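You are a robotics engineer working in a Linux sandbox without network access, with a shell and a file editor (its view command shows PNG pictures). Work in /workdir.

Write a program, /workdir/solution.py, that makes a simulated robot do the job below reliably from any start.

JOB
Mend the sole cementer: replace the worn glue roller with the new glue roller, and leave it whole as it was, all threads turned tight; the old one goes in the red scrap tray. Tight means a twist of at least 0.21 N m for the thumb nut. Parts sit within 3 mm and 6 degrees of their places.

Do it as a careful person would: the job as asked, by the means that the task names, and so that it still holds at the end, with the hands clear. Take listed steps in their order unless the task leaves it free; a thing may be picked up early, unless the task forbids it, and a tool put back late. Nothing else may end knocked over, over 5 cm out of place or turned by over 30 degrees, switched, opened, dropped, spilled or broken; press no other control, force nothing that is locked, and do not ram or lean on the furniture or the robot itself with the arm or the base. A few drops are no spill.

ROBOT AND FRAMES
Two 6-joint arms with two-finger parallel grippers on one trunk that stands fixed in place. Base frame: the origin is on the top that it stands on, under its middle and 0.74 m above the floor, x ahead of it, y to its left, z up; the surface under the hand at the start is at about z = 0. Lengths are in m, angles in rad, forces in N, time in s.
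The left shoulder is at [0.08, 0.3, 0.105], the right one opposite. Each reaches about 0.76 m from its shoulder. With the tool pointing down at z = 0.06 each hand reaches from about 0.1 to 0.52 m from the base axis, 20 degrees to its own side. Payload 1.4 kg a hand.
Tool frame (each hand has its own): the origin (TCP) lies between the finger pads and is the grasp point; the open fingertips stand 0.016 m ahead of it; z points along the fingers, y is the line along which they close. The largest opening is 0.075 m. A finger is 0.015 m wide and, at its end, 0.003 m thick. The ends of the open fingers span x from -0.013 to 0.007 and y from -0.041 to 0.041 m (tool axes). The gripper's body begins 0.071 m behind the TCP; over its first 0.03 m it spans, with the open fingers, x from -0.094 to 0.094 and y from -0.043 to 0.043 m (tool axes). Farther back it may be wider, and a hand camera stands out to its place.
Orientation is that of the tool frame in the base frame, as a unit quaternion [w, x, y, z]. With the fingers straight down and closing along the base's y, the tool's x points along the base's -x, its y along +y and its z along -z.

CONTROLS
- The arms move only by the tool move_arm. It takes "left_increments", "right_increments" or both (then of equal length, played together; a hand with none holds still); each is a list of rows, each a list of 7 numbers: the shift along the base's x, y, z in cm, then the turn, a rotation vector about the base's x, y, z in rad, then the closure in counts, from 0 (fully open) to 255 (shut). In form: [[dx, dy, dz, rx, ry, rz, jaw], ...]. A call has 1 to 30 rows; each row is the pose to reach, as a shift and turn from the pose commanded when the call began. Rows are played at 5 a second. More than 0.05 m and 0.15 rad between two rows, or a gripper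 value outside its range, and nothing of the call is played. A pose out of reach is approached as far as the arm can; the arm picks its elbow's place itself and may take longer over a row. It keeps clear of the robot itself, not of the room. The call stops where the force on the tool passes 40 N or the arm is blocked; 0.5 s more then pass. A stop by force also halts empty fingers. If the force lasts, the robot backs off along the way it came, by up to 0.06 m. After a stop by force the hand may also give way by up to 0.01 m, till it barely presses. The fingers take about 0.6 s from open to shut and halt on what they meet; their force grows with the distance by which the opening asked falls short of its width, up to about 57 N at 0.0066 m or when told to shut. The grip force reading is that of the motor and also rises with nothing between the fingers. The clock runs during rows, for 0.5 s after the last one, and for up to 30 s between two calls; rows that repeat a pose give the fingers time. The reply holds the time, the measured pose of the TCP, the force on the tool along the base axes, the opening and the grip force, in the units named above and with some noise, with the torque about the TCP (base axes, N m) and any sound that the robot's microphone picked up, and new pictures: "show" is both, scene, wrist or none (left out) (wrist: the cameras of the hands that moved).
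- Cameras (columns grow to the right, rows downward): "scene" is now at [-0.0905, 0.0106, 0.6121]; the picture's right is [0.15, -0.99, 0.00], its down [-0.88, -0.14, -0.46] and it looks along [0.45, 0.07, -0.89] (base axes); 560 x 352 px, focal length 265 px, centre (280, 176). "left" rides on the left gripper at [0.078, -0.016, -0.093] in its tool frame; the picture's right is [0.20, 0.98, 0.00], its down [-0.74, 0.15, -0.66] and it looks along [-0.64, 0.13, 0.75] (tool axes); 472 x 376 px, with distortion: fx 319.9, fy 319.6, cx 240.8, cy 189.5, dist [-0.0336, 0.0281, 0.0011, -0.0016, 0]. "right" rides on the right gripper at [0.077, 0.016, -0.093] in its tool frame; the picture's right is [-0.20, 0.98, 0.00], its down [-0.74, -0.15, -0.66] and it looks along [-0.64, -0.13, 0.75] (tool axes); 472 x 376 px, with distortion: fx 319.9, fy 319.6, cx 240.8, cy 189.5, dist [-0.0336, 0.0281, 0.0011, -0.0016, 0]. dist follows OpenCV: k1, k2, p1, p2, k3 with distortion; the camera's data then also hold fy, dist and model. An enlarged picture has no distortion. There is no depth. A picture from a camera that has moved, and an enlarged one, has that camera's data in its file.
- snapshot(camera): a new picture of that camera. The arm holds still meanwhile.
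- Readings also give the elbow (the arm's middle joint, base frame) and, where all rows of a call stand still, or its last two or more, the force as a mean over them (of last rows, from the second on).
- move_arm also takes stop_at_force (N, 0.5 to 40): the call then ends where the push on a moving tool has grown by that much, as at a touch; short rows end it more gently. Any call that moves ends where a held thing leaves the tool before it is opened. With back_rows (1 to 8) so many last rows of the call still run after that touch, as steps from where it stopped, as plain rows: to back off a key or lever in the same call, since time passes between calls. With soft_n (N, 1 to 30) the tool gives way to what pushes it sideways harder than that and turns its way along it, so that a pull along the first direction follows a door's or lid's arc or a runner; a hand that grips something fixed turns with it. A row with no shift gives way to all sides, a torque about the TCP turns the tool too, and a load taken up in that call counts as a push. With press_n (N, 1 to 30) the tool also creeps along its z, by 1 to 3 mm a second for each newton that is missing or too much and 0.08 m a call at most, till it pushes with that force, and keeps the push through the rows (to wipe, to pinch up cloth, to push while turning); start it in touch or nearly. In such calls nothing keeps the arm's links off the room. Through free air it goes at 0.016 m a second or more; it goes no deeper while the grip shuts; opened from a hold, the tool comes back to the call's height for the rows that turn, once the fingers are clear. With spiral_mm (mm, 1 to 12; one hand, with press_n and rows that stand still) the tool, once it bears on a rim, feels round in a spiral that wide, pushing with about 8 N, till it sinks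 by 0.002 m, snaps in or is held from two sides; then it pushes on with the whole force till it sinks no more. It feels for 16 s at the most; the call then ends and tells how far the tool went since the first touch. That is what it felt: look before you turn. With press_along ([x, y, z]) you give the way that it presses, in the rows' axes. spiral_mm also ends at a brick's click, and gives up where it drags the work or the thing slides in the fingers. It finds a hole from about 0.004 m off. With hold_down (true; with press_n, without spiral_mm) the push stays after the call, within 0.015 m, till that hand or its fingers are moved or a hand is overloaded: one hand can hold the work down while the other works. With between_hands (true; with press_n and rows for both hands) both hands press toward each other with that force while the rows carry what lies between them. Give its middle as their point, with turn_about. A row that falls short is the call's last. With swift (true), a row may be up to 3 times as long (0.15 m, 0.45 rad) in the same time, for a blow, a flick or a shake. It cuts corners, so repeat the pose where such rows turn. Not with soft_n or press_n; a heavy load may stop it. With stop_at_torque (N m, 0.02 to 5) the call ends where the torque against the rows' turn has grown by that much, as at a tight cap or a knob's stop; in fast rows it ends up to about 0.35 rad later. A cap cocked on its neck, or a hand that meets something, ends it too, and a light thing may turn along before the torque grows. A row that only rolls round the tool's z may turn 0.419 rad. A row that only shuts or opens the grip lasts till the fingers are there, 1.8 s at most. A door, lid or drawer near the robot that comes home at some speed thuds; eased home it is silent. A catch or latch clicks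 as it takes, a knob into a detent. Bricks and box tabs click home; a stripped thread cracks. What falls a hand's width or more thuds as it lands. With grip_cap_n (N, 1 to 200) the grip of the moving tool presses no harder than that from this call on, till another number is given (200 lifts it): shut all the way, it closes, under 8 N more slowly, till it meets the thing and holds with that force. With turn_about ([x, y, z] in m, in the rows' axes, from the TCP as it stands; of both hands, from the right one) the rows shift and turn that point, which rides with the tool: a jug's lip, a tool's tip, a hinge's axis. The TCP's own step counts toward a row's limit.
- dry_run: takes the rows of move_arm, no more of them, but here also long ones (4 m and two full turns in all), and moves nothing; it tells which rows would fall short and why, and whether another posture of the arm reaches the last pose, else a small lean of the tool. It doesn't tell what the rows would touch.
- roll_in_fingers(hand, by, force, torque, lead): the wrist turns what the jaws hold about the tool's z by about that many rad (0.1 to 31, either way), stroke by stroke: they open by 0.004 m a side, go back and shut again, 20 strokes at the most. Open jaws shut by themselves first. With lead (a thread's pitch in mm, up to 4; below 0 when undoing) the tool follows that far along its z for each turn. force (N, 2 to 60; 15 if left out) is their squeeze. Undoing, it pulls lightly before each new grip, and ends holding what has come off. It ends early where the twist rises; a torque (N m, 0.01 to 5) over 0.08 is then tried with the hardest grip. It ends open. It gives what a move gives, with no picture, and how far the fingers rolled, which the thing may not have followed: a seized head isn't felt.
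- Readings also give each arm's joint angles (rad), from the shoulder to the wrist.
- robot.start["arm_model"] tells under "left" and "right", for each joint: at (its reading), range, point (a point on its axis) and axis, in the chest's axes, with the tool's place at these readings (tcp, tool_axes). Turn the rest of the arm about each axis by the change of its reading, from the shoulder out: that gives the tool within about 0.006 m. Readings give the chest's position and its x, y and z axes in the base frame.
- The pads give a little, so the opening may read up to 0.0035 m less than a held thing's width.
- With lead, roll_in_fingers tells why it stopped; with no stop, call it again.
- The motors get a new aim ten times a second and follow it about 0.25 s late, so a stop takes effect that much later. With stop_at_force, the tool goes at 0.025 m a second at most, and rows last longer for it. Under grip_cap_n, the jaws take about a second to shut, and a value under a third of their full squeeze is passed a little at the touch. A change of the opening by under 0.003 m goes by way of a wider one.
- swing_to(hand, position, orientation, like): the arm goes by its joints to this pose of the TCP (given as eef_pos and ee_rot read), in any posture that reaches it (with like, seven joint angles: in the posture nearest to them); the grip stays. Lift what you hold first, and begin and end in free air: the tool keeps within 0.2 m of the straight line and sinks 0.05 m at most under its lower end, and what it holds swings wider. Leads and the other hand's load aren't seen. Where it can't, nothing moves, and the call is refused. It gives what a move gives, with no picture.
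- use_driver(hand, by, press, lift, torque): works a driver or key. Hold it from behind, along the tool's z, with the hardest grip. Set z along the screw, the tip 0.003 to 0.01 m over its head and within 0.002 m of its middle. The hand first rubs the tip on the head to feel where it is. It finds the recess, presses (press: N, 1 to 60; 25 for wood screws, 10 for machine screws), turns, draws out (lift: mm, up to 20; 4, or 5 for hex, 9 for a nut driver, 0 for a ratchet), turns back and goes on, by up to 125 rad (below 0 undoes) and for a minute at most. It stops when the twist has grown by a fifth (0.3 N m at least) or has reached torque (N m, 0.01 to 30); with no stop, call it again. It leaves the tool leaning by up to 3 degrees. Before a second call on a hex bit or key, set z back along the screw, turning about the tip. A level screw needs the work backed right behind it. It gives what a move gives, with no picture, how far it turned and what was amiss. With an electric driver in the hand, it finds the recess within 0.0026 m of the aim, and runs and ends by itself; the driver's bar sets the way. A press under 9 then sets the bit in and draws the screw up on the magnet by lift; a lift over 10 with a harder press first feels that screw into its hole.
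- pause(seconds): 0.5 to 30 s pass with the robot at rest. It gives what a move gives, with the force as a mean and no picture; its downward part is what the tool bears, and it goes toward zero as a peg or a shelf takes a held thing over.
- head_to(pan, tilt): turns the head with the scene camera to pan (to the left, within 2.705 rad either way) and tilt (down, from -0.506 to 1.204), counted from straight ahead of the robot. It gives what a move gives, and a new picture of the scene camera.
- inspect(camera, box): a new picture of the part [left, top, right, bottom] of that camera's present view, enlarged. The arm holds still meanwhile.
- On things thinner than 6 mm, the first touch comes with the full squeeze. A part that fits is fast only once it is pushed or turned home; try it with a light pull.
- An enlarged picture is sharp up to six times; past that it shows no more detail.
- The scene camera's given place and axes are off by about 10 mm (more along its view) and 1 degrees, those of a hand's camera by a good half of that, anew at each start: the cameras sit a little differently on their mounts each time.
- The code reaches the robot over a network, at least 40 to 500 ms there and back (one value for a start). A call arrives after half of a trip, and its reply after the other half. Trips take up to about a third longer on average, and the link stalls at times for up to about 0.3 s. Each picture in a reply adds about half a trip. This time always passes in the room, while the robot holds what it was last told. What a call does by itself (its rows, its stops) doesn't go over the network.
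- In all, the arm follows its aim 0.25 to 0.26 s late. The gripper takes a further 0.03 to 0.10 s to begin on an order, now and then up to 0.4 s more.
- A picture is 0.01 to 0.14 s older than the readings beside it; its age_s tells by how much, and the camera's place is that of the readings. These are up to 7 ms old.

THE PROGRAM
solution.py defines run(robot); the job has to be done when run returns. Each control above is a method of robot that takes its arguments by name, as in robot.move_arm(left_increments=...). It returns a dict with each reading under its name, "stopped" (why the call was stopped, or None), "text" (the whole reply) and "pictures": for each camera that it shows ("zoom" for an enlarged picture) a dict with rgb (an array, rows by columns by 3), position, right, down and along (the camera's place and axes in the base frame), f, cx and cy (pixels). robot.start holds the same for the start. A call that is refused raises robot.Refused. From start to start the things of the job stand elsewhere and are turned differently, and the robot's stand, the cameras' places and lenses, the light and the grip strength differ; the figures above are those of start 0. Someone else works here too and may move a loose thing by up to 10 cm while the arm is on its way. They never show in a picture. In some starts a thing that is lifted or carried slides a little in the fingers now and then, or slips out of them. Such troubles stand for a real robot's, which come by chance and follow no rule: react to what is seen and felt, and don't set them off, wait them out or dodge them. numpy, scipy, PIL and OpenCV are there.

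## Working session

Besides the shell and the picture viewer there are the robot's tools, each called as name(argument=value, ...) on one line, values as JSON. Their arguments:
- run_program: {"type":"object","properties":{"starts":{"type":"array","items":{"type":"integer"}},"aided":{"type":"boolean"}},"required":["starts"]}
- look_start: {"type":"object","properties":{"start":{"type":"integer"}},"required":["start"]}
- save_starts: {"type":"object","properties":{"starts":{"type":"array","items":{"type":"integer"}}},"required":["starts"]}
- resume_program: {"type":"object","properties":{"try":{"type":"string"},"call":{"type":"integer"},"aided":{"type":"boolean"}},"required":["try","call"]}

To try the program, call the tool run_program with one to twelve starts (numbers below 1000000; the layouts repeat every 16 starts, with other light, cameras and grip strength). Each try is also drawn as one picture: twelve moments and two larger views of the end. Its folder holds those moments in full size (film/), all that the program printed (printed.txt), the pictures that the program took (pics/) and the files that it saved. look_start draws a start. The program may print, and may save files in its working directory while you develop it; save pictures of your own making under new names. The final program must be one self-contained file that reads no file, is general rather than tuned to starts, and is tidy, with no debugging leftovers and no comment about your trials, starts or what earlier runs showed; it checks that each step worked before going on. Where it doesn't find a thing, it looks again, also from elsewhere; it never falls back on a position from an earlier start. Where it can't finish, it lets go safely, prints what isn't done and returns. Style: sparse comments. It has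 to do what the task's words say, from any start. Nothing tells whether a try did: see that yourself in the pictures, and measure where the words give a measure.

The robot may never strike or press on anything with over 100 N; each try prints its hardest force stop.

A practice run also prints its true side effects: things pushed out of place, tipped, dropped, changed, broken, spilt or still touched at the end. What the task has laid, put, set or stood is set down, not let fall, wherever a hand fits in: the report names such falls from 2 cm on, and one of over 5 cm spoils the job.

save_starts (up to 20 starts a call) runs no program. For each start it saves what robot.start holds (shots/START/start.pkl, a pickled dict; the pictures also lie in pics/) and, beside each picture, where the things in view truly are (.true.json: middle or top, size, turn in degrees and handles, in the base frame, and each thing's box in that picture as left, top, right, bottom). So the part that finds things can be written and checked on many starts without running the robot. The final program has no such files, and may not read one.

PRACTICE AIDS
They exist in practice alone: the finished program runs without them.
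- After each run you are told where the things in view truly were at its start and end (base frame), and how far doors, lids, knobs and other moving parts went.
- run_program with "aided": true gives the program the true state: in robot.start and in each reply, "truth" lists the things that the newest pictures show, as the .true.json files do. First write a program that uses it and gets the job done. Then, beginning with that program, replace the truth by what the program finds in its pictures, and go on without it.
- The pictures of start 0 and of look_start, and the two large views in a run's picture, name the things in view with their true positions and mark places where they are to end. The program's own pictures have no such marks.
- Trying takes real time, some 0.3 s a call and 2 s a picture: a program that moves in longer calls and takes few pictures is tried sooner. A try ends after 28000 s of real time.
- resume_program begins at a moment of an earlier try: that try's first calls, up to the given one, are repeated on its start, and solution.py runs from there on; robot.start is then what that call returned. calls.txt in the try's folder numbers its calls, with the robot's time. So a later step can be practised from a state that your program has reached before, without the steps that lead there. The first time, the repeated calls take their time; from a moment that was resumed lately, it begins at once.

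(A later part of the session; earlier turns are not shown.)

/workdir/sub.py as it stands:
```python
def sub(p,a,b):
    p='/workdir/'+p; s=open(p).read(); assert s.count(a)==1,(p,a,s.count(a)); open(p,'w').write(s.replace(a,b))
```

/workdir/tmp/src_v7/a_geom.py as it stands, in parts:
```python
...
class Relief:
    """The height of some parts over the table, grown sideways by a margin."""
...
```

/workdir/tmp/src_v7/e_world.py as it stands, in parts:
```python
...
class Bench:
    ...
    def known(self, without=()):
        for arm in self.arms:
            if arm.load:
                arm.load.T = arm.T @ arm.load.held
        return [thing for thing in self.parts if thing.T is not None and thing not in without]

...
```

```bash
cd /workdir && cat src/d_arm.py
```

```text
# ---------------------------------------------------------------- arms

class Link:
    """The robot's controls, with the newest readings."""

    def __init__(self, robot):
        self.robot = robot
        self.readings = dict(robot.start)

    def call(self, name, **arguments):
        try:
            reply = getattr(self.robot, name)(**arguments)
        except self.robot.Refused as refusal:
            raise Trouble(f"{name} was refused: {refusal}") from refusal
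        self.readings.update(reply)
        return reply


class Arm:
    """One arm, driven in world poses by way of what its camera has shown about its readings."""

    STICTION = np.array([0.28, 0.47, 0.47, 0.35, 0.35, 0.33]) * DEG
    STIFFNESS = np.array([80, 80, 80, 10, 10, 10])
    OPEN = 0.075

    def __init__(self, link, name):
        self.link, self.name, self.side = link, name, 1 if name == "left" else -1
        model = link.readings["arm_model"][name]
        self.used = norm(np.array(model["axis"])) > 0.5
        self.axes, self.points, self.zero, self.limits = (np.array(model[key], float)[self.used]
                                                          for key in ("axis", "point", "at", "range"))
        self.chest = pose(link.readings["chest position"])
        self.shoulder = apply(self.chest, self.points[0])
        self.flange = pose(model["tcp"], turn(rotvec(np.array(model["tool_axes"]).T)))
        self.q = self.aim = self.solve(self.read_pose(), self.zero)
        self.bias = np.zeros(6)
        self.play = np.zeros(6)
        self.travel = np.zeros(6)
        self.opening = self.OPEN
        self.sightings = []
        self.mount = None
        self.load, self.load_width = None, 0

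    def reading(self, key):
        return np.array(self.link.readings[f"{self.name}_{key}"], float)

    def read_pose(self):
        return pose(self.reading("eef_pos"), Rotation.from_quat(np.roll(self.reading("ee_rot"), -1)).as_matrix())

    @property
    def width(self):
        return float(self.reading("width"))

    @property
    def T(self):
        return nudged(self.forward(self.q)[0], self.error(self.q))

    def forward(self, q):
        T, axes, points = self.chest, [], []
        for axis, point, R in zip(unit(self.axes), self.points, turn(unit(self.axes) * (q - self.zero)[:, None])):
            axes.append(T[:3, :3] @ axis)
            points.append(apply(T, point))
            T = T @ pose(point - R @ point, R)
        T = T @ self.flange
        return T, np.c_[np.cross(axes, T[:3, 3] - points), axes].T

    def solve(self, T, q):
        for _ in range(30):
            here, J = self.forward(q)
            step = np.linalg.solve(J.T @ J + 1e-5 * np.eye(6), J.T @ gap(T, here))
            q = q + step / max(1, 2 * abs(step).max())
            if abs(step).max() < 1e-4:
                break
        return q

    def joints_for(self, T, q):
        for _ in range(3):
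            q = self.solve(nudged(T, -self.error(q)), q)
        return q

    def reaches(self, T, margin=0.04):
        q = self.joints_for(T, self.zero)
        inside = (q > self.limits[:, 0] + margin) & (q < self.limits[:, 1] - margin)
        return inside.all() and norm(gap(T, nudged(self.forward(q)[0], self.error(q)))) < 0.01

    def serves(self, point):
        """Whether a point is far enough from where the other arm rests."""
        return point[1] * self.side > -0.18

    def sweep(self, goal):
        """Poses from here to a goal as the joints would go, at an evenly changing height."""
        start, end = self.T, self.joints_for(goal, self.zero)
        count = int(max(abs(end - self.q).max() / 0.12, norm(gap(goal, start)[:3]) / 0.02)) + 2
        way = [nudged(self.forward(q)[0], self.error(q)) for q in np.linspace(self.q, end, count)]
        return [shifted(T, Z * (z - T[2, 3])) for T, z in zip(way, np.linspace(start[2, 3], goal[2, 3], count))]

    def tipped(self, T, angle):
        """T with the fingers leaning farther away from the shoulder, which lets the arm reach higher."""
        return nudged(T, np.r_[0, 0, 0, unit(np.cross(T[:3, 3] - self.shoulder, Z)) * angle])

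    def limbs(self):
        """Clouds of points round the arm's links and its hand."""
        T = self.T
        joints = [self.shoulder, self.reading("elbow"), *apply(T, [(-0.045, 0, -0.25), (-0.045, 0, -0.19)])]
        ball = np.r_[unit(CUBE), np.eye(3), -np.eye(3)] * 0.06
        return [*(np.r_[a + ball, b + ball] for a, b in zip(joints, joints[1:])),
                *(apply(T, box.corners()) for box in hand(self.width / MM))]

    def bearing(self, point):
        return np.arctan2(*(point - self.shoulder)[1::-1])

    # The error of the readings is a Gaussian process: fixed offsets of the joints, the base and the
    # camera, a part that drifts with posture, the gears' play, and a part that any motion renews.

    def state(self, q):
        T, J = self.forward(q)
        base = np.c_[np.r_[X, 0, 0, 0] * 0.01, np.r_[Y, 0, 0, 0] * 0.01, np.r_[Z, 0, 0, 0] * 0.001]
        tool = np.kron(np.eye(2), T[:3, :3]) * spread(0.7, 0.4)
        fixed = np.c_[J * 2.2 * DEG, J * self.play * 0.2 * DEG, base, tool]
        return q, self.travel + abs(q - self.q), J, fixed

    @staticmethod
    def kernel(these, those):
        (qa, ta, Ja, Fa), (qb, tb, Jb, Fb) = (map(np.array, zip(*states)) for states in (these, those))
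        drift = (0.35 * DEG) ** 2 * np.exp(-0.5 * (((qa[:, None] - qb) * [1, 4, 3, 3, 2, 0.7]) ** 2).sum(-1))
        fresh = (0.15 * DEG) ** 2 * np.exp(-abs(ta[:, None] - tb) / (3 * DEG))
        blocks = np.einsum("aij,abj,bkj->aibk", Ja, drift[..., None] + fresh, Jb)
        return blocks.reshape(6 * len(qa), -1) + np.vstack(Fa) @ np.vstack(Fb).T

    def error(self, q):
        if not self.sightings:
            return np.zeros(6)
        return self.kernel([self.state(q)], self.states) @ self.weights

    def doubt(self):
        now = [self.state(self.q)]
        if not self.sightings:
            return self.kernel(now, now)
        cross = self.kernel(now, self.states)
        return self.kernel(now, now) - cross @ self.inverse @ cross.T

    def learn(self, T, covariance):
        noise = covariance + np.diag(spread(0.15, 0.06) ** 2)
        self.sightings.append((self.state(self.q), gap(T, self.forward(self.q)[0]), noise))
        del self.sightings[8:-40]
        self.states, errors, noises = zip(*self.sightings)
        self.inverse = np.linalg.inv(self.kernel(self.states, self.states) + block_diag(*noises))
        self.weights = self.inverse @ np.concatenate(errors)

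    def sag(self, q):
        """How far the joints give under the load."""
        if not self.load:
            return np.zeros(6)
        T, J = self.forward(q)
        lever = T[:3, :3] @ apply(self.load.held, self.load.centroid)
        return self.load.weight * J.T @ np.r_[Z, np.cross(lever, Z)] / self.STIFFNESS

    @property
    def lead(self):
        return self.aim - self.q - self.bias - self.sag(self.q)

    def follow(self, path, **options):
        """Play world poses as rows. Each joint is led by as much as its friction holds it back."""
        q, lead, aims = self.q, np.clip(self.lead, -self.STICTION, self.STICTION), []
        for T in path:
            goal = self.joints_for(T, q)
            q, lead = goal, np.clip(lead + 3 * (goal - q), -self.STICTION, self.STICTION)
            aims.append(q + lead + self.bias + self.sag(q))
        return self.drive(aims, **options)

    def rows(self, poses):
        start = self.forward(self.aim)[0]
        jaw = float(np.clip(255 * (1 - self.opening / self.OPEN), 0, 255))
        rows = [[*map(float, gap(T, start) * [100, 100, 100, 1, 1, 1]), jaw] for T in poses]
        return {f"{self.name}_increments": rows}

    def clears_body(self, path):
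        """Ask the robot whether the arm can go along a path without meeting its body."""
        joints = [self.q]
        for stretch in np.array_split(path, min(len(path), 30)):
            joints.append(self.joints_for(stretch[-1], joints[-1]))
        reply = self.link.call("dry_run", **self.rows(self.forward(q)[0] for q in joints[1:]))
        return "would meet" not in reply["text"]

    def drive(self, aims, opening=None, touch=False, **options):
        """Send joint aims. Unless the hand may touch something, what they miss is learnt as a bias."""
        if opening is not None:
            self.opening = opening
        poses = [self.forward(self.aim)[0]]
        for aim in aims:
            poses += between(poses[-1], self.forward(aim)[0], 0.048, 0.4 if options.get("swift") else 0.145)
        reply = self.link.call("move_arm", **self.rows(poses[1:]), **options)
        q = self.solve(self.read_pose(), self.reading("joint angles")[self.used])
        self.travel = self.travel + abs(q - self.q)
        self.play = np.clip(self.play + (q - self.q) / (0.25 * DEG), -1, 1)
        self.q, self.aim = q, aims[-1]
        if reply["stopped"] or "out of reach" in reply["text"]:
            self.aim = q
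        elif not touch:
            self.bias = self.bias + 0.6 * (self.lead - np.clip(self.lead, -self.STICTION, self.STICTION))
        if self.load and self.width < 0.6 * self.load_width:
            self.load.T = self.T @ self.load.held
            self.load.lose()
            name, self.load = self.load.name, None
            raise Trouble(f"the {name} slipped out of the fingers")
        return reply

    def move(self, *goals, pace=0.03, **options):
        path = [self.T]
        for goal in goals:
            path += between(path[-1], goal, pace, 0.13)
        for stretch in np.array_split(path[1:], (len(path) + 25) // 27):
            reply = self.follow(stretch, **options)
            if reply["stopped"]:
                raise Trouble(f"the {self.name} arm was stopped: {reply['stopped']}")
        return reply

    def settle(self, goal, points=((0, 0, 0),), within=1.0 * MM, tries=4):
        """Creep until these points of the tool are at their places."""
        bias = self.bias
        for _ in range(tries):
            if norm((apply(goal, points) - apply(self.T, points)) * [1, 1, 0.6]).max() < within:
                break
            self.follow([goal])
            self.bias = np.clip(self.bias, bias - 0.5 * DEG, bias + 0.5 * DEG)

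    def grip(self, opening):
        """Let the joints go slack where they are, then move the fingers."""
        return self.drive([self.q + self.bias] * 2, opening, touch=True)
```

```bash
cd /workdir && cat src/e_world.py
```

```text
# ---------------------------------------------------------------- looking

# A patch of colour: how unlikely it is, where it lies, the point of the thing that it shows, and to within how many mm.
Patch = namedtuple("Patch", "oddness spot middle doubt")


class Bench:
    """What is known of the things on the bench, and the ways to look at them."""

    def __init__(self, robot):
        self.link = Link(robot)
        left, right = self.arms = [Arm(self.link, name) for name in ("left", "right")]
        self.worn, self.new = GlueRoller("worn", left, (172, 130)), GlueRoller("new", right, (-30, -235))
        self.nuts = [Nut(left, (170, -50)), Nut(right, (170, -145))]
        self.upper = [Block(right, (172, -235)), Block(left, (172, 40)), PressureRoller(right, (0, -235)),
                      Plate(left, (100, -3)), *self.nuts]
        self.frame = Thing("sole cementer", FRAME, [("green", (37, 20, 12), 170)],
                           riders=[(part.shape, part.seat) for part in (self.worn, *self.upper)])
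        self.cradle = Thing("cradle", CRADLE, [("orange", (0, 0, 30), 68)], riders=[(self.new.shape, pose(Z * 0.03))])
        self.tray = Thing("scrap tray", TRAY, [("red", (0, 0, 15), 155)], twofold=True, heave=1.5)
        self.leaflet = Thing("leaflet", LEAFLET, [("green", (-84, -154, 0), 45)], lies=[turn(Y * 54 * DEG) @ -Z])
        self.stand = Thing("robot", STAND, T=np.eye(4))
        self.loose = [self.tray, self.worn, self.new, *self.upper]
        self.parts = [self.frame, self.cradle, self.leaflet, self.stand, *self.loose]
        self.head_mount = self.head_error = np.eye(4)
        self.wide = View(robot.start["pictures"]["scene"])

    def known(self, without=()):
        for arm in self.arms:
            if arm.load:
                arm.load.T = arm.T @ arm.load.held
        return [thing for thing in self.parts if thing.T is not None and thing not in without]

    def missing(self):
        return [thing for thing in self.loose if thing.T is None]

    def bodies(self, without=()):
        return [(thing.shape, thing.T) for thing in self.known(without)]

    def home(self, part):
        return self.frame.T @ part.seat

    def misfit(self, part):
        """How far a part is from its seat, in the machine's axes."""
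        return gap(part.aligned(inv(self.frame.T) @ part.T, part.seat), part.seat)

    def head_view(self, picture):
        view = View(picture)
        view.T = view.read @ self.head_error
        view.hidden = view.cover([cloud for arm in self.arms for cloud in arm.limbs()], round(0.005 * view.f))
        return view

    def face(self, point):
        way = point - self.wide.eye
        pan, tilt = np.arctan2(way[1], way[0]), min(np.arctan2(-way[2], norm(way[:2])), 1.2)
        self.head_error = self.head_mount
        self.wide = self.head_view(self.link.call("head_to", pan=float(pan), tilt=float(tilt))["pictures"]["scene"])
        if self.frame.T is not None:
            self.head_error = inv(self.wide.read) @ self.registered(self.wide, 5).T
        return self.wide

    def closeup(self, points, margin=1.1):
        if angle(points.mean(0) - self.wide.eye, self.wide.T[:3, 2]) > 24 * DEG:
            self.face(points.mean(0))
        pixels, size = self.wide.project(points), self.wide.size
        half = size / 2 * np.clip((np.ptp(pixels, axis=0) * margin / size).max(), 1 / 6, 1)
        middle = np.clip((pixels.min(0) + pixels.max(0)) / 2, half, size - half)
        box = [int(round(edge)) for edge in (*(middle - half), *(middle + half))]
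        return self.head_view(self.link.call("inspect", camera="scene", box=box)["pictures"]["zoom"])

    def hand_view(self, arm):
        view = View(self.link.call("snapshot", camera=arm.name)["pictures"][arm.name])
        view.T = arm.mount
        root = np.r_[FINGER[[0, 12]], [(-75, 2, -62), (6, 45, -62)]]
        pieces = FINGER[3:9], FINGER[[1, 3, 8, 10]], FINGER[[0, 1, 10, 11]], FINGER[[0, 11, 12]], root
        clouds = [points * MM for piece in pieces for points in fingers(arm.width, np.r_[piece, piece * [1, 0, 1]])]
        view.hidden = view.cover([*clouds, list(product((-0.1, 0), (-0.1, 0.1), [-0.064]))], 3)
        view.T = arm.T @ arm.mount
        return view

    def calibrate_mount(self, arm):
        """Tell from the fingers' silhouettes how the camera sits on the hand."""
        view = View(self.link.call("snapshot", camera=arm.name)["pictures"][arm.name])
        view.T = stated = inv(arm.read_pose()) @ view.read
        shape = [Outline("black", points) for points in fingers(arm.width)]
        fit = Fit([view], [(shape, np.eye(4))], stated, spread([3.5, 3.5, 7], 0.4))
        arm.mount = inv(fit.motion) @ stated
        note("mount", arm.name, fit.match, fit.motion)
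        return fit.match > 0.65

    def landmarks(self, but=None):
        """The bodies of the frame and of the parts that sit in it, and those of all else."""
        machine = [self.frame] + [part for part in self.loose if part.seated and part is not but]
        return [(part.shape, part.T) for part in machine], self.bodies(machine)

    def sight(self, arm):
        """Take a picture with the hand camera and correct the arm's pose by the machine in it."""
        view, T = self.hand_view(arm), arm.T
        bodies, others = self.landmarks()
        doubt = arm.doubt() + np.diag(spread(1, 0.3) ** 2)
        for width in (1.3, 2, 3):
            fit = Fit([view], bodies, pose(T[:3, 3]), width ** 2 * doubt, others)
            if fit.match > 0.48 and fit.size > 40:
                arm.learn(inv(fit.motion) @ T, fit.covariance)
                view.T = inv(fit.motion) @ view.T
                break
        note("sight", f"{arm.name} n={fit.size:.0f} w={width} sd={np.sqrt(np.diag(fit.covariance))[:3].max()/MM:.1f}", fit.match, pose(-fit.step[:3], turn(-fit.step[3:])), view, bodies, others)
        return view

    def registered(self, view, mm, but=None):
        """A view from the head, set right by the machine in it."""
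        bodies, others = self.landmarks(but)
        fit = Fit([view], bodies, self.frame.T, spread([mm, mm, 1.2], 0.2), others)
        if fit.match > 0.4:
            view.T = inv(fit.motion) @ view.T
        note("watch", mm, fit.match, pose(fit.step[:3], turn(fit.step[3:])))
        return view

    def watch(self, part):
        view = self.closeup(np.r_[apply(part.T, part.corners), apply(self.frame.T, self.frame.corners)], 1.05)
        return self.registered(view, 3, part)

    def measure(self, thing, views, doubt):
        """Fit a thing to the views; tell whether it was there."""
        others, fit = self.bodies([thing]), None
        holders = [arm for arm in self.arms if arm.load is thing]
        frame = pose(thing.T[:3, 3], self.frame.T[:3, :3])
        for width, enough in ((1, 0.72), (3, 0.45 if holders else 0), (7, 0)):
            again = Fit(views, [(thing.shape, thing.T)], frame, width * doubt, others)
            if not fit or again.match > fit.match + 0.05:
                fit = again
            if fit.match >= enough:
                break
        found = fit.match > min(0.34 + 15 * norm(fit.step[:3]), 0.43) and fit.size >= 10
        for view in views:
            note("measure", f"{thing.name} n={fit.size:.0f}", fit.match, pose(fit.step[:3], turn(fit.step[3:])), view, [(thing.shape, fit.motion @ thing.T)], others)
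        if found:
            thing.T = thing.aligned(fit.motion @ thing.T, thing.T)
            for arm in holders:
                thing.held = inv(arm.T) @ thing.T
        check(self, thing)
        return found or fit.size < 10

    def expect(self, thing, views, doubt):
        if not self.measure(thing, views, doubt):
            if all(arm.load is not thing for arm in self.arms):
                thing.lose()
            raise Trouble(f"the {thing.name} is not where it was")

    def settled(self, thing, T):
        """A pose set level on the low, flat ground under it, if it is nearly so."""
        down = min((S[:3, :3] @ lie for S in thing.spins(T) for lie in thing.lies), key=lambda down: down[2])
        level = thing.aligned(pose(T[:3, 3], swing(down, -Z) @ T[:3, :3]), T)
        tilt = norm(apply(level, thing.corners) - apply(T, thing.corners)).max()
        floor = np.median(Relief(self.known([thing])).under(apply(level, thing.sample)))
        level = thing.resting(level, floor)
        return level if tilt < 0.005 and floor < 0.02 and -0.006 < level[2, 3] - T[2, 3] < 0.011 else T

    def confirm(self, thing):
        """Tell from the head whether a thing still lies where it was left."""
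        thing.T = self.settled(thing, thing.T)
        view = self.closeup(apply(thing.T, thing.corners), 2)
        there = self.measure(thing, [view], spread([2.5, 2.5, 0.3], [0.5, 0.5, 3]))
        thing.T = thing.way_round(thing.T, view)
        return there

    def patches(self, view, thing):
        """Patches of a thing's colours that nothing known accounts for."""
        found = []
        for colour, middle, size in thing.marks:
            alike = [apply(T, solid.corners()) for shape, T in self.bodies([thing]) for solid in shape
                     if solid.colour == "paper" or norm(tint(COLOURS[solid.colour]) - tint(COLOURS[colour])) < 0.15]
            mask = cv2.morphologyEx(view.mask(colour) & (1 - view.cover(alike, 3)), cv2.MORPH_CLOSE, np.ones((5, 5)))
            _, _, stats, centres = cv2.connectedComponentsWithStats(mask)
            for area, spot in zip(stats[1:, 4], view.on_plane(centres, 0.03)[1:]):
                oddness = abs(np.log(area / (size * MM * view.f / norm(spot - view.eye)) ** 2))
                if oddness < 2.2 and abs(spot[0] - 0.25) < 0.4 and abs(spot[1]) < 0.65:
                    far = 0 if thing.last is None else norm(spot[:2] - thing.last[:2, 3]) / 0.2
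                    found.append(Patch(oddness + far, spot, np.multiply(middle, MM), 2 + size * (1 + oddness) / 10))
        return found

    def guesses(self, view, thing, patch, down, ground):
        """Yield poses of a thing at rest that put its mark on a patch, with how well their edges fit."""
        ray, others = patch.spot - view.eye, self.bodies([thing])
        line = view.eye + np.outer((np.arange(0.19, 0, -0.003) - view.eye[2]) / ray[2], ray)
        points = np.r_[thing.corners, thing.sample] - patch.middle
        yaws = np.arange(-180, 180, 12) * DEG
        if thing.twofold:
            yaws = yaws[::2] / 2 + (0 if thing.last is None else yaw_of(thing.last))
        if thing.axis is not None and abs(thing.axis @ down) > 0.99:
            yaws = [0]
        for yaw in yaws:
            R = turn(Z * yaw) @ swing(down, -Z)
            air = np.array([ground.headroom(line[:, None] + points @ R.T),
                            line[:, 2] + (points @ R[2]).min() - ground.under(line)])
            lands = (air[:, :-1] > 0.0015) & (air[:, 1:] <= 0.0015) & (air[:, 1:] > -0.005)
            for point in line[1:][lands.any(0)]:
                T = pose(point - R @ patch.middle, R)
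                trace = Trace(view, thing.bodies(T), others)
                if len(trace.points) > 10:
                    tries = RNG.standard_normal((500, 6)) * spread([patch.doubt, patch.doubt, 0], [1, 1, 5])
                    reach = max(4, patch.doubt * MM / 4 * view.f / norm(point - view.eye))
                    scores = trace.scores(pose(point), tries, reach) / (trace.weight[:260].sum() + 7)
                    step = tries[scores.argmax()]
                    yield scores.max(), thing.aligned(pose(point + step[:3], turn(step[3:])) @ pose(-point) @ T, T)

    def rate(self, view, thing, T, doubt):
        """Fit a pose to a view and rate it by its edges, the colours between them and how much of it shows."""
        others = self.bodies([thing])
        doubt = spread([doubt, doubt, thing.heave], [thing.wobble, thing.wobble, 5])
        fit = Fit([view], thing.bodies(T), pose(T[:3, 3]), doubt, others)
        T = thing.way_round(thing.aligned(fit.motion @ T, T), view)
        pixels = view.project(apply(T, thing.sample))
        (near, _, own, _), (far, *_) = (cast(view, pixels, bodies) for bodies in (thing.bodies(T), others))
        seen = view.shows(pixels) & (near < far)
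        off = norm((view.lookup(view.tint, pixels) + (0.13, 0, 0) - own) * (0.5, 1, 1))
        alike = (seen & (off < 0.13 + 0.35 * norm(own[:, 1:]))).sum() / (seen.sum() + 1)
        return fit.match * min(1, alike / 0.7) * min(1, seen.mean() / 0.5) ** 0.5 * thing.credit(T), T

    def find(self, view, thing, patch):
        """The pose of a thing that best explains a patch, with its rating."""
        ground, results = Relief(self.known([thing])), [(0, None)]
        for odds, down in thing.attitudes():
            if odds <= 0.9 and any(match > 0.62 for match, _ in results):
                break
            guesses = sorted(self.guesses(view, thing, patch, down, ground), key=lambda guess: -guess[0])
            ratings = [self.rate(view, thing, T, 4 + patch.doubt / 3) for _, T in guesses[:3]]
            results += [(odds * match, T) for match, T in ratings]
        match, T = max(results, key=lambda result: result[0])
        note("find", f"{thing.name} odd={patch.oddness:.1f}", match, T, view, thing.bodies(T) if T is not None else None, self.bodies([thing]))
        return match, T

    def candidates(self, thing, view, enlarge=False):
        """Yield rated poses at which a view may show a thing."""
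        places = []
        if thing.last is not None:
            if Relief(self.known([thing])).headroom(apply(thing.last, thing.surface)) < 0.01:
                places.append(self.settled(thing, thing.last))
            if isinstance(thing, Part) and norm((thing.last - self.home(thing))[:2, 3]) < 0.05:
                places.append(shifted(self.home(thing), Z * 0.004))
        for T in places:
            close = self.closeup(apply(T, thing.corners), 2) if enlarge else view
            match, T = self.rate(close, thing, T, 5)
            note("recall", thing.name, match, T, close, thing.bodies(T), self.bodies([thing]))
            yield match, T
        for patch in sorted(self.patches(view, thing), key=lambda patch: patch.oddness)[:4]:
            around = patch.spot + unit(CUBE) * norm(thing.corners - patch.middle).max()
            yield self.find(self.closeup(around, 1.5) if enlarge else view, thing, patch)

    def survey(self, thing):
        """Yield what the head finds of a thing ahead and to either side."""
        for y in (0, 0.36, -0.36):
            middle = np.array([0.24, y, 0])
            view = self.face(middle)
            if isinstance(thing, Part):
                view = self.closeup(middle + CUBE * (0.22, 0.25, 0), 1)
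            yield from self.candidates(thing, view, enlarge=thing is not self.leaflet)

    def choose(self, thing, candidates):
        """Take a thing to be at the best of some poses, asking less of it the longer the search lasts."""
        best, chosen = thing.proof, None
        for count, (match, T) in enumerate(candidates):
            if match > best:
                best, chosen = match, T
            if best > max(0.64 - 0.01 * count, 0.5):
                break
        if chosen is None:
            thing.proof = max(thing.proof - 0.04, 0.3)
        else:
            thing.T = self.settled(thing, chosen)
        return chosen is not None

    def locate_things(self):
        """Find the machine, make its foot the world's level, and find what stands round it."""
        if not self.choose(self.frame, self.survey(self.frame)):
            raise Trouble("the sole cementer is nowhere to be seen")
        T = self.frame.T
        view = self.closeup(apply(T, self.frame.corners))
        fit = Fit([view], self.frame.bodies(T), T, spread(8, 1.5))
        T = fit.motion @ T
        self.frame.T = pose(view.on_plane(view.project(T[:3, 3]), 0)[0], turn(Z * yaw_of(T)))
        self.head_mount = self.head_error = inv(view.read) @ self.frame.T @ inv(T) @ view.T
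        note("machine", "", fit.match, self.frame.T)
        for nut in self.nuts:
            heading = nut.arm.bearing(self.home(nut)[:3, 3]) + nut.arm.side * np.pi / 2
            nut.seat = spun(nut.seat, Z * (heading - yaw_of(T)))
        for part in (self.worn, *self.upper):
            part.T, part.seated = self.home(part), True
        for thing in (self.cradle, self.leaflet):
            self.choose(thing, self.survey(thing))
        if self.cradle.T is not None:
            self.new.T = shifted(self.cradle.T, Z * 0.03)
```

```bash
cd /workdir && sed -n 1,290p src/f_job.py
```

```text
# ---------------------------------------------------------------- handling

def hump(values):
    """The lowest profile over the values that only rises and then only falls."""
    return np.minimum(np.maximum.accumulate(values), np.maximum.accumulate(values[::-1])[::-1])


class Handler(Bench):
    """Picks things up, carries them and sets them down."""

    def route(self, arm, goal, opening, clearance, margin=0.012):
        """Poses up to above a goal, over everything in between, leaning the hand where the height needs it."""
        relief = Relief(self.known([arm.load]), margin)
        points = hand_surface(round(max(arm.width, opening or 0) / MM), hollow=False)
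        if arm.load:
            points = np.r_[points, apply(arm.load.held, arm.load.surface)]
        way = arm.sweep(goal)
        tips = np.zeros(len(way))
        for _ in range(14):
            path = [arm.tipped(T, tip) for T, tip in zip(way, tips)]
            least = [T[2, 3] + max(0, clearance - relief.headroom(apply(T, points))) for T in path]
            heights = hump(maximum_filter1d(least, 3))
            path = [shifted(T, Z * (z - T[2, 3])) for T, z in zip([*path, path[-1]], [*heights, least[-1]])]
            short = np.array([not arm.reaches(T) for T in path[:-1]])
            if not short.any():
                return [path[0], *path[:-1], *path[-2:]]
            tips = hump(tips + short * 3 * DEG)
        return []

    def travel(self, arm, goal, opening=None, clearance=0.012):
        path = self.route(arm, goal, opening, clearance) or self.route(arm, goal, opening, clearance, 0.004)
        if not path:
            raise Trouble(f"a place is out of the {arm.name} arm's reach")
        say("travel", arm.name, "top %.0f end %.0f" % (max(T[2, 3] for T in path) / MM, path[-1][2, 3] / MM))
        arm.move(*path, opening=opening)

    def rest(self, arm):
        goal = pose(arm.shoulder * [1, 1, 0] + (0.22, 0.03 * arm.side, 0.17), hand_down(0, 10 * DEG))
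        if not arm.opening:
            arm.grip(min(arm.width + 0.016, arm.OPEN))
        if norm(gap(goal, arm.T)[:2]) > 0.03 or arm.T[2, 3] < 0.14:
            self.travel(arm, goal, clearance=0.045 if self.missing() else 0.012)

    def get_bearings(self, arm):
        """Look at the machine from three sides to learn how far the arm's readings are off."""
        middle, sure = self.frame.T[:3, 3], self.calibrate_mount(arm)
        for aside, degrees in ((0, -20), (0.03, 35), (-0.04, -50)):
            heading = arm.bearing(middle) + arm.side * degrees * DEG
            place = middle + turn(Z * arm.bearing(middle)) @ (-0.035, -arm.side * aside, 0.2)
            self.travel(arm, pose(place, hand_down(heading, 15 * DEG)), clearance=0.02 if arm.sightings else 0.045)
            sure = sure or self.calibrate_mount(arm)
            self.sight(arm)
        self.rest(arm)
        if len(arm.sightings) < 2:
            raise Trouble(f"the {arm.name} hand's camera does not find the machine")

    def at_machine(self, part):
        """Whether a part is in, on or over the machine's upright frame."""
        return (abs(apply(inv(self.frame.T) @ part.T, part.surface)[:, :2]) < (0.034, 0.07)).all(1).any()

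    def perched(self, part):
        return part.foot() > 0.016 or self.at_machine(part)

    def views(self, arm, part):
        return [self.sight(arm)] + ([self.watch(part)] if self.at_machine(part) else [])

    def scout(self, thing):
        """Yield what the head and then the hand cameras find of a thing."""
        hints = [] if thing.last is None else [(0.5, thing.last)]
        for hint in self.survey(thing):
            hints.append(hint)
            yield hint
        places = [T[:3, 3] for match, T in sorted(hints, key=lambda hint: -hint[0])[:3] if match > 0.3]
        ring = apply(self.frame.T, [(0.12, -0.05, 0), (0, -0.14, 0), (-0.08, 0, 0), (0, 0, 0), (0, 0.16, 0),
                                    (0.14, 0.1, 0), (0.12, 0.3, 0), (0.12, -0.2, 0), (0.05, -0.35, 0)])
        for place in places + sorted(ring, key=lambda place: norm(place - [*places, place][0])):
            arm = min(self.arms, key=lambda arm: norm(place - arm.shoulder))
            for heading in arm.bearing(place) - arm.side * np.array([0, 50, 100, 140]) * DEG:
                goal = pose(place * [1, 1, 0] + turn(Z * heading) @ (-0.07, 0, 0.17), hand_down(heading, 0))
                if arm.reaches(arm.tipped(goal, 15 * DEG)) and self.route(arm, goal, arm.OPEN, 0.04):
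                    self.travel(arm, goal, arm.OPEN, 0.04)
                    view = self.sight(arm)
                    self.rest(arm)
                    yield from self.candidates(thing, view)
                    break

    def take_stock(self):
        """Make sure where every loose thing is."""
        for thing in sorted(self.loose, key=lambda thing: thing.T is not None):
            if not thing.seated and (thing.T is None or thing.tries or not self.confirm(thing)):
                thing.lose()
                if self.choose(thing, self.scout(thing)) and isinstance(thing, Part):
                    thing.judge(self.misfit(thing))
                    check(self, thing)

    def holds(self, part, grips):
        """Yield the part's poses, and the grips on them, that the open hand can come down to."""
        relief = Relief(self.known())
        for T, grip in product(part.spins(part.T), grips):
            tool = T @ grip.tool
            if tool[2, 2] < -0.55 and abs(tool[2, 1]) < 0.6:
                if relief.headroom(apply(tool, hand_surface(grip.opening))) > 0.001:
                    yield T, grip

    def can_take(self, arm, T, grip):
        tool = T @ grip.tool
        path = arm.serves(T[:3, 3]) and arm.reaches(tool) and self.route(arm, tool, grip.opening * MM, 0.03)
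        return bool(path) and arm.clears_body([*path, tool])

    def handy(self, part):
        """Whether a part lies so that its own arm can take it with the usual grip."""
        misfit = self.misfit(part)
        if norm(misfit[:2]) < 0.005 and norm(misfit[3:]) < 10 * DEG:
            part.T = part.aligned(part.T, self.home(part))
            return True
        for T, grip in self.holds(part, [part.usual]):
            if len(part.tries) < 3 and self.can_take(part.arm, T, grip):
                part.T = T
                return True
        return False

    @staticmethod
    def righting(part, T, tool, opening, leeway):
        """The rank and attitude of the most upright lie in which a part can be set down from a grip."""
        points = apply(tool, hand_corners(opening))
        ways = [*product(part.lies[:1], (0, 10, 20, 32)), *product(part.lies[1:], (0, 6, 12))]
        for rank, (down, short) in enumerate(ways):
            R = swing(T[:3, :3] @ down, -Z, short * DEG) @ T[:3, :3]
            if (points @ R[2]).min() + leeway > (part.corners @ R[2]).min() and abs(tool[:3, 1] @ R[2]) < 0.47:
                return rank, R
        return 99, T[:3, :3]

    def plan(self, part):
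        """The arm and grip with which to take a part that is to lie handy beside the machine."""
        if self.handy(part):
            return part.arm, part.usual
        options = []
        for spare, cost in ((18, 0), (32, 0.3), (10, 1.5)):
            for T, grip in self.holds(part, part.grips(spare)):
                rank, R = self.righting(part, T, grip.tool, grip.opening, -0.001)
                slant = max((T @ grip.tool)[2, 2], R[2] @ grip.tool[:3, 2])
                off_centre = norm(apply(grip.tool, np.multiply(part.pad, MM)) - part.centroid) / 0.1
                drawback = rank + cost + slant + off_centre + (grip.width < 6)
                options.append((RNG.normal(drawback, part.whim / 3), T, grip))
        for (_, T, grip), arm in product(sorted(options, key=lambda option: option[0])[:150], (part.arm, *self.arms)):
            if self.can_take(arm, T, grip):
                part.T = T
                say("plan", arm.name, "cost %.2f" % _, len(options), grip.width, grip.opening, (T @ grip.tool)[:3, 2] * 100)
                return arm, grip
        raise Trouble(f"the {part.name} lies where no hand can take it")

    def room(self, arm):
        """A pose on free, flat ground near its spot for what an arm holds."""
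        part, tool = arm.load, inv(arm.load.held)
        relief = Relief(self.known([part]), 0.008)
        crowd = Relief([other for other in self.known([part]) if other in self.loose], 0.016)
        _, R = self.righting(part, part.T, tool, part.gripped.opening, 0.005)
        if R[2, 2] > 0.8:
            R = turn(Z * (yaw_of(self.frame.T @ part.aligned(part.seat, np.eye(4))) - yaw_of(R))) @ R
        else:   # with its top towards its arm, it can be righted next
            R = turn(Z * (RNG.normal(125 * DEG * part.arm.side, part.whim) - np.arctan2(R[1, 2], R[0, 2]))) @ R
        steps = 0.1 * np.sinh(np.linspace(-2, 2, 41))
        options = sorted(product(np.arange(-180, 180, 30) * DEG, steps, steps),
                         key=lambda option: 0.1 * abs(option[0]) + np.hypot(*option[1:]))
        refusals = 0
        for choosy, (yaw, x, y) in product((True, False), options):
            place, spin = apply(self.frame.T, (*part.spot + (x, y), 0)), turn(Z * yaw)
            footprint = apply(pose(place, spin @ R), np.r_[part.corners, part.sample])
            ground = relief.under(footprint)
            if crowd.under(footprint).any() or ground.max() > min(ground.min() + 0.003, 0.02):
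                continue
            T = part.resting(pose(place, spin @ R), np.median(ground))
            points = apply(T @ tool, hand_surface(part.gripped.opening))
            grasps = [(arm, T @ tool), (part.arm, pose(T[:3, 3], spin @ self.home(part)[:3, :3]) @ part.usual.tool)]
            if 0.08 < place[0] < 0.45 and (relief.under(points) <= np.maximum(points[:, 2], ground.max())).all():
                if all(who.serves(place) and who.reaches(grasp) for who, grasp in grasps[:1 + choosy]):
                    if refusals > 60 or arm.clears_body(arm.sweep(T @ tool)):
                        say("room", choosy, yaw / DEG, x / MM, y / MM, refusals)
                        return T
                    refusals += 1
        raise Trouble(f"there is no room for the {part.name}")

    def reach_for(self, arm, part, grip):
        """Bring the open fingers round a part, looking at it on the way."""
        looks = [(0.03, spread([8, 8, 2], [2, 2, 8])), (0.012, spread([3, 3, 1.5], [2, 2, 3]))]
        for clearance, doubt in looks[1:] if part.seated else looks:
            self.travel(arm, part.T @ grip.tool, grip.opening * MM, clearance)
            if part.seated:
                self.sight(arm)
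            else:
                self.expect(part, self.views(arm, part), doubt)
        goal = part.T @ grip.tool
        arm.move(shifted(goal, Z * min(0.02, arm.T[2, 3] - goal[2, 3])), goal, pace=0.015)
        view = self.sight(arm)
        if not part.seated:
            self.expect(part, [view], spread([2, 2, 1], 1.5))
        arm.settle(part.T @ grip.tool, [np.multiply(part.pad, MM)])

    @staticmethod
    def seize(arm, part, grip):
        arm.grip(0)
        say("seized", part.name, arm.width, arm.reading("gripper_force"))
        if not 0.85 * grip.width - 1 < arm.width / MM < grip.width + 4:
            part.lose()
            raise Trouble(f"the fingers miss the {part.name}")
        part.held, part.gripped, part.tries = inv(arm.T) @ part.T, grip, []

    def take(self, arm, part, grip):
        self.reach_for(arm, part, grip)
        if isinstance(part, Nut) and part.seated:
            self.unscrew(part)
        else:
            self.seize(arm, part, grip)
        arm.load, arm.load_width, part.seated = part, arm.width, False
        self.lift(arm)
        self.expect(part, self.views(arm, part), spread(2, 3))

    def lift(self, arm):
        """Raise the load until it is clear of what stood round it."""
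        part, start = arm.load, arm.T
        height = 0.011 - Relief(self.known([part]), 0.006).headroom(apply(part.T, part.surface))
        for rise in np.linspace(0, height, int(np.ceil(max(height, 0) / 0.02)) + 1)[1:]:
            goal = shifted(start, Z * rise)
            arm.move(goal, pace=0.008, touch=True)
            say("lift", mmdeg(gap(arm.T, goal)), arm.reading("contact_force"), arm.width)
            if goal[2, 3] - arm.T[2, 3] > 0.012 and arm.reaches(goal):
                self.wiggle(arm, goal, 0.004)
                if goal[2, 3] - arm.T[2, 3] > 0.012:
                    self.let_go(arm)
                    raise Trouble(f"the {part.name} is stuck")

    @staticmethod
    def wiggle(arm, goal, radius):
        angles = np.arange(1, 19) * np.pi / 3
        path = [nudged(goal, np.r_[np.cos(a), np.sin(a), 0, 0, 0, 3 * np.sin(1.5 * a)] * radius * a / angles[-1])
                for a in angles]
        arm.move(*path, goal, touch=True)

    def set_down(self, arm, T):
        part = arm.load
        self.travel(arm, T @ inv(part.held))
        seen = self.measure(part, [self.sight(arm)], spread(1, 2))
        self.lower(arm, T @ inv(part.held) if seen else arm.T)

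    def lower(self, arm, goal):
        """Sink until the ground bears the load, and let go."""
        arm.move(shifted(goal, Z * 0.008), pace=0.015)
        arm.settle(shifted(goal, Z * 0.006), within=1.5 * MM, tries=2)
        for sink in np.arange(0.003, 0.09, 0.003):
            arm.move(shifted(goal, -Z * sink), pace=0.004, touch=True)
            say("down", sink, mmdeg(gap(arm.T, goal)), arm.reading("contact_force"))
            if arm.T[2, 3] - goal[2, 3] + sink > 0.003:
                break
        self.let_go(arm)

    def let_go(self, arm):
        part = arm.load
        arm.move(arm.T, touch=True)
        part.T, arm.load = arm.T @ part.held, None
        arm.grip(part.gripped.opening * MM)
        self.travel(arm, arm.T)
        self.expect(part, self.views(arm, part), spread([3, 3, 2], 3))
        part.judge(self.misfit(part))

    def park(self, part):
        arm, grip = self.plan(part)
        self.take(arm, part, grip)
        self.set_down(arm, self.room(arm))

    def stand_back(self):
        for arm in self.arms:
            if arm.load:
                self.measure(arm.load, self.views(arm, arm.load), spread(2, 2))
                self.lift(arm)
                self.set_down(arm, self.room(arm))
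            self.rest(arm)


# ---------------------------------------------------------------- the job

class Mechanic(Handler):
    """Takes the machine apart and puts it together again."""

    def line_up(self, arm):
        """Carry the load over its seat and see how it sits in the fingers."""
        part = arm.load
        self.travel(arm, self.home(part) @ inv(part.held))
        self.expect(part, self.views(arm, part), part.creep * spread(1, 1.3))
        part.held = part.aligned(part.held, inv(part.usual.tool))
```

```bash
cd /workdir && sed -n 291,560p src/f_job.py
```

```text
        slide = gap(inv(part.held), part.usual.tool)
        say("slide", mmdeg(slide))
        if norm(slide[:3] * (1, 0.6, 1)) > 0.009 or norm(slide[3:]) > 8 * DEG:
            raise Trouble(f"the {part.name} sits askew in the fingers")
        goal = self.home(part) @ inv(part.held)
        above = shifted(goal, Z * (arm.T[2, 3] - goal[2, 3] - 0.004))
        if arm.reaches(above):
            arm.settle(above, apply(part.held, part.corners), 2 * MM)

    def hover(self, arm, gate, scatter):
        """Hold the load just above a narrow place on the way to its seat; give the tool's pose for the seat."""
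        part = arm.load
        arm.move(shifted(self.home(part) @ inv(part.held), Z * (gate + 0.007)), pace=0.01, touch=True)
        self.expect(part, self.views(arm, part), part.creep * spread(0.4, 0.4))
        seat = shifted(self.home(part) @ inv(part.held), np.r_[RNG.normal(0, scatter, 2), 0])
        arm.move(shifted(seat, Z * (gate + 0.003)), pace=0.004)
        arm.settle(shifted(seat, Z * (gate + 0.0025)), apply(part.held, part.corners))
        say("hover", mmdeg(gap(arm.T @ part.held, self.home(part))))
        return seat

    @staticmethod
    def lag(arm, goal):
        """How far the highest corner of the load has stayed above its place."""
        corners = apply(arm.load.held, arm.load.corners)
        return (apply(arm.T, corners) - apply(goal, corners))[:, 2].max()

    def push(self, arm, goal, allowed):
        arm.move(goal, pace=0.004, touch=True)
        say("push %.1f" % (self.lag(arm, goal) / MM), mmdeg(gap(arm.T @ arm.load.held, self.home(arm.load))), arm.reading("contact_force"))
        if self.lag(arm, goal) > allowed:
            self.wiggle(arm, shifted(goal, Z * (self.lag(arm, goal) - 0.004)), 0.004)
            arm.move(goal, pace=0.004, touch=True)
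            say("wiggled %.1f" % (self.lag(arm, goal) / MM), mmdeg(gap(arm.T @ arm.load.held, self.home(arm.load))), arm.reading("contact_force"))
        return self.lag(arm, goal) <= allowed

    def insert(self, arm):
        part = arm.load
        self.line_up(arm)
        for gate, end in zip(part.gates, [*np.add(part.gates[1:], 0.007), -0.003]):
            for attempt in range(8):
                seat = self.hover(arm, gate, 0.15 * attempt * MM)
                heights = np.linspace(gate - 0.008, end, int((gate - end) / 0.018) + 2)
                if all(self.push(arm, shifted(seat, Z * z), 0.0055) for z in heights) or self.lag(arm, seat) < 0.004:
                    break
            else:
                raise Trouble(f"the {part.name} does not go into its place")
        self.let_go(arm)
        if not part.seated:
            raise Trouble(f"the {part.name} does not sit right")

    def on_stud(self, nut, heading, rise=0.0):
        """The tool's pose round a nut on its stud; heading counts from the middle of the wrist's range."""
        return spun(shifted(self.home(nut), Z * (nut.slack + rise)), Z * heading) @ nut.wrench

    def heading(self, nut):
        return yaw_of(nut.arm.T @ inv(self.on_stud(nut, 0)))

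    def scope(self, nut):
        """How far the hand can swing about the stud to either side."""
        for limit in np.array([88, 75, 60]) * DEG:
            if all(nut.arm.reaches(self.on_stud(nut, side * limit, nut.THREAD - nut.slack + 0.006)) for side in SIDES):
                return limit
        return 45 * DEG

    def stroke(self, nut, end, rise=0.0, step=0.125, **options):
        headings = np.linspace(self.heading(nut), end, int(abs(end - self.heading(nut)) / step) + 2)[1:]
        nut.T = shifted(self.home(nut), Z * nut.slack)
        return nut.arm.follow([self.on_stud(nut, heading, rise) for heading in headings], **options)

    def regrip(self, nut, heading, look):
        """Open the fingers, swing back and grip the nut anew."""
        if not nut.arm.opening:
            nut.arm.grip(0.042)
        nut.wrench = nut.usual.tool
        self.stroke(nut, heading, step=0.25, swift=True)
        if look:
            self.sight(nut.arm)
            check(self, nut)
            self.stroke(nut, heading)
        self.seize(nut.arm, nut, nut.usual)

    def comes_off(self, nut):
        """Pull lightly at a gripped nut."""
        arm, heading = nut.arm, self.heading(nut)
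        for pull, least in ((0.012, 0.0025), (0.017, 0.006)):
            self.stroke(nut, heading, pull, touch=True)
            say("pull %.1f" % (((arm.T @ nut.held)[2, 3] - nut.T[2, 3]) / MM), arm.width, arm.reading("contact_force"))
            if (arm.T @ nut.held)[2, 3] - self.home(nut)[2, 3] - nut.slack < least:
                self.stroke(nut, heading, touch=True)
                return False
        return True

    def unscrew(self, nut):
        nut.tight, nut.wrench = False, nut.usual.tool
        scope = self.scope(nut)
        for count in range(int(12 * np.pi / scope)):
            self.regrip(nut, -scope, count % 4 == 0)
            self.stroke(nut, scope, 0.002, touch=True)
            nut.slack = min(nut.slack + 0.95 * nut.PITCH * scope / np.pi, nut.THREAD)
            if nut.slack > nut.THREAD - nut.PITCH and self.comes_off(nut):
                say("strokes", count + 1, scope / DEG)
                nut.held = nut.aligned(nut.held, inv(nut.usual.tool))
                return
        raise Trouble("the thumb nut does not come off")

    def start_thread(self, nut):
        """Press the held nut on its stud and turn it until it withstands a light pull."""
        arm = nut.arm
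        for attempt in range(5):
            self.line_up(arm)
            seat = self.hover(arm, nut.gates[0], 0.35 * attempt * MM)
            nut.slack, nut.wrench = nut.THREAD, inv(nut.held)
            self.push(arm, shifted(seat, Z * (nut.slack - 0.002)), 0.0035)
            self.stroke(nut, -self.scope(nut), -0.003, touch=True)
            say("turned", mmdeg(gap(arm.T @ nut.held, self.home(nut))), arm.reading("ft_torque") * 100)
            if not self.comes_off(nut):
                arm.load, nut.seated = None, True
                return
        if nut.last is not None:    # once out of sight, it may have turned over unnoticed
            nut.held = nut.held @ pose(Z * 0.005, turn(X * np.pi))
        raise Trouble("the thumb nut does not take the thread")

    def screw_down(self, nut):
        nut.wrench = nut.usual.tool
        arm, scope = nut.arm, self.scope(nut)
        for count in range(int(10 * np.pi / scope)):
            nut.slack = max(nut.slack - 0.95 * nut.PITCH * scope / np.pi, 0)
            self.regrip(nut, scope, count % 4 == 0)
            if self.stroke(nut, -scope, -0.001, touch=True, stop_at_torque=0.12)["stopped"]:
                nut.tight = self.tighten(nut, -scope - 4 * DEG)
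                if nut.tight:
                    break
        say("strokes", count + 1, scope / DEG)
        arm.grip(0.042)
        self.stroke(nut, 0, step=0.25, swift=True)
        self.travel(arm, arm.T)
        self.expect(nut, self.views(arm, nut), spread([1, 1, 3], 1))
        nut.judge(self.misfit(nut))
        if not nut.tight:
            raise Trouble("the thumb nut does not come tight")

    def tighten(self, nut, end):
        """Turn on in small steps until the twist, less the joints' friction, is well over what is asked."""
        twists = [0]
        for heading in np.arange(self.heading(nut), end, -4 * DEG)[1:]:
            self.stroke(nut, heading, -0.001, touch=True)
            twists.append(nut.arm.reading("ft_torque")[2])
            say("twist %.0f" % (heading / DEG), twists[-1], "j6 %.1f" % (nut.arm.lead[5] / DEG), nut.arm.width)
            if min(twists[-2:]) > 0.42:
                return True
        return False

    def fit(self, part):
        if part.seated:
            self.reach_for(part.arm, part, part.usual)
        else:
            self.take(part.arm, part, part.usual)
        if not isinstance(part, Nut):
            return self.insert(part.arm)
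        if not part.seated:
            self.start_thread(part)
        self.screw_down(part)

    def in_tray(self, arm):
        """The pose in the middle of the tray for what an arm holds."""
        part = arm.load
        poses = [part.resting(spun(self.tray.T, Z * flip), self.tray.T[2, 3] + 0.004) for flip in (0, np.pi)]
        return min(poses, key=lambda T: abs(arm.joints_for(T @ inv(part.held), arm.zero)[5]))

    def scrap(self, part):
        arm = part.arm
        self.take(arm, part, part.usual)
        for _ in range(3):
            T = self.in_tray(arm)
            self.travel(arm, shifted(T @ inv(part.held), Z * 0.05))
            self.expect(self.tray, [self.sight(arm)], spread([10, 10, 2], [0.5, 0.5, 5]))
            if norm(gap(T, self.in_tray(arm))[:2]) < 0.012:
                break
        self.set_down(arm, self.in_tray(arm))

    def done(self, part):
        if part is not self.worn:
            return part.seated and (part not in self.nuts or part.tight)
        if part.T is None or self.tray.T is None:
            return False
        return (abs(apply(inv(self.tray.T) @ part.T, part.corners)) < (0.062, 0.117, 0.06)).all()

    def undone(self):
        return [part for part in (self.worn, self.new, *self.upper) if not self.done(part)]

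    def next_step(self):
        """What to do next, and with which part, going by how things lie."""
        part = self.undone()[0]
        astray = [other for other in self.undone() if other.T is not None and not other.seated
                  and (other is not part and self.perched(other) or not self.handy(other))]
        urgent = [other for other in astray if not self.at_machine(other) and len(other.tries) < 2]
        if not urgent:
            if self.missing():
                raise Trouble(f"the {self.missing()[0].name} is nowhere to be seen")
            if part is not self.worn or self.at_machine(part):
                for other in reversed(self.upper):
                    if other.seat[2, 3] > part.seat[2, 3] and self.at_machine(other) and other.T[2, 3] > 0.075:
                        return self.park, other
        if astray:
            return self.park, max(urgent or astray, key=lambda other: other.foot() - 0.02 * len(other.tries))
        return (self.scrap if part is self.worn else self.fit), part

    def step(self):
        """Take stock and do one thing; tell whether there was anything left to do."""
        self.stand_back()
        for arm in self.arms:
            if len(arm.sightings) < 2:
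                self.get_bearings(arm)
        self.take_stock()
        if not self.undone():
            return False
        action, part = self.next_step()
        say("-----", action.__name__, part.name)
        part.tries.append(part.T)
        part.handled += 1
        action(part)
        return True

    def mend(self):
        self.locate_things()
        setbacks = Counter()
        for _ in staged(self, range(50)):
            try:
                if not self.step():
                    return
            except Trouble as trouble:
                say("TROUBLE", trouble)
                setbacks[str(trouble)] += 1
                if setbacks[str(trouble)] > 4:
                    raise
        raise Trouble("too much went wrong")

    def give_up(self):
        """Set down whatever is held, right where it is, and take the hands away."""
        for arm in self.arms:
            with suppress(Trouble):
                if arm.load:
                    drop = Relief(self.known([arm.load])).headroom(apply(arm.load.T, arm.load.surface))
                    self.lower(arm, shifted(arm.T, -Z * drop))
            with suppress(Trouble):
                self.rest(arm)


def run(robot):
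    mechanic = Mechanic(robot)
    try:
        mechanic.mend()
        print("The glue roller is replaced, both thumb nuts are tight and the worn roller lies in the scrap tray.")
    except Trouble as trouble:
        mechanic.give_up()
        left_over = ", ".join(part.name for part in mechanic.undone())
        print(f"Not finished: {trouble}. Not in place or not tight: {left_over}.")
```

```bash
cd /workdir && python3 - <<'E'
from sub import sub
sub('src/e_world.py','''        ground, results = Relief(self.known([thing])), [(0, None)]
''','''        ground, results = Relief(self.known([thing]) if isinstance(thing, Part) else []), [(0, None)]
''')
E
export OMP_NUM_THREADS=1
./build.sh
(timeout 560 python3 fake.py 3 > tmp/fake_a.txt 2>&1 &) ; timeout 560 python3 fake.py 5 "(7,(-43,178),(0,0,-1),0)" > tmp/fake_b.txt 2>&1; grep -E "^.{0,12}(-----|TROUBLE|Not fin|The glue|Traceback|Error)" tmp/fake_a.txt | head -40; tail -5 tmp/fake_a.txt; echo; grep -E "(-----|TROUBLE|Not fin|The glue|Traceback|Error)" tmp/fake_b.txt | head -40; tail -5 tmp/fake_b.txt
```

```text
----- park thumb nut
----- park thumb nut
----- park bridge plate
----- park pressure roller
----- park gap block
----- park gap block
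----- scrap worn glue roller
----- fit new glue roller
----- fit gap block
----- fit gap block
----- fit pressure roller
----- fit bridge plate
----- fit thumb nut
----- fit thumb nut
The glue roller is replaced, both thumb nuts are tight and the worn roller lies in the scrap tray.
travel right top 171 end 170
   measure scrap tray n=52 0.89 [ 0.   0.   0.  -0.  -0.1 -0. ]
   measure worn glue roller n=67 0.78 [-0. -0.  0. -0. -0.  0.]
The glue roller is replaced, both thumb nuts are tight and the worn roller lies in the scrap tray.
calls 727 time 171.28003525733948

----- park thumb nut
----- park thumb nut
TROUBLE the thumb nut slipped out of the fingers
----- park bridge plate
----- park pressure roller
----- park gap block
----- park gap block
----- scrap worn glue roller
----- fit new glue roller
----- fit gap block
----- fit gap block
----- fit pressure roller
----- fit bridge plate
----- fit thumb nut
----- fit thumb nut
The glue roller is replaced, both thumb nuts are tight and the worn roller lies in the scrap tray.
travel right top 171 end 170
   measure scrap tray n=35 0.79 [-0.  0.  0. -0. -0.  0.]
   measure worn glue roller n=28 0.82 [ 0. -0.  0. -0.  0. -0.]
The glue roller is replaced, both thumb nuts are tight and the worn roller lies in the scrap tray.
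calls 757 time 183.84507846832275
```

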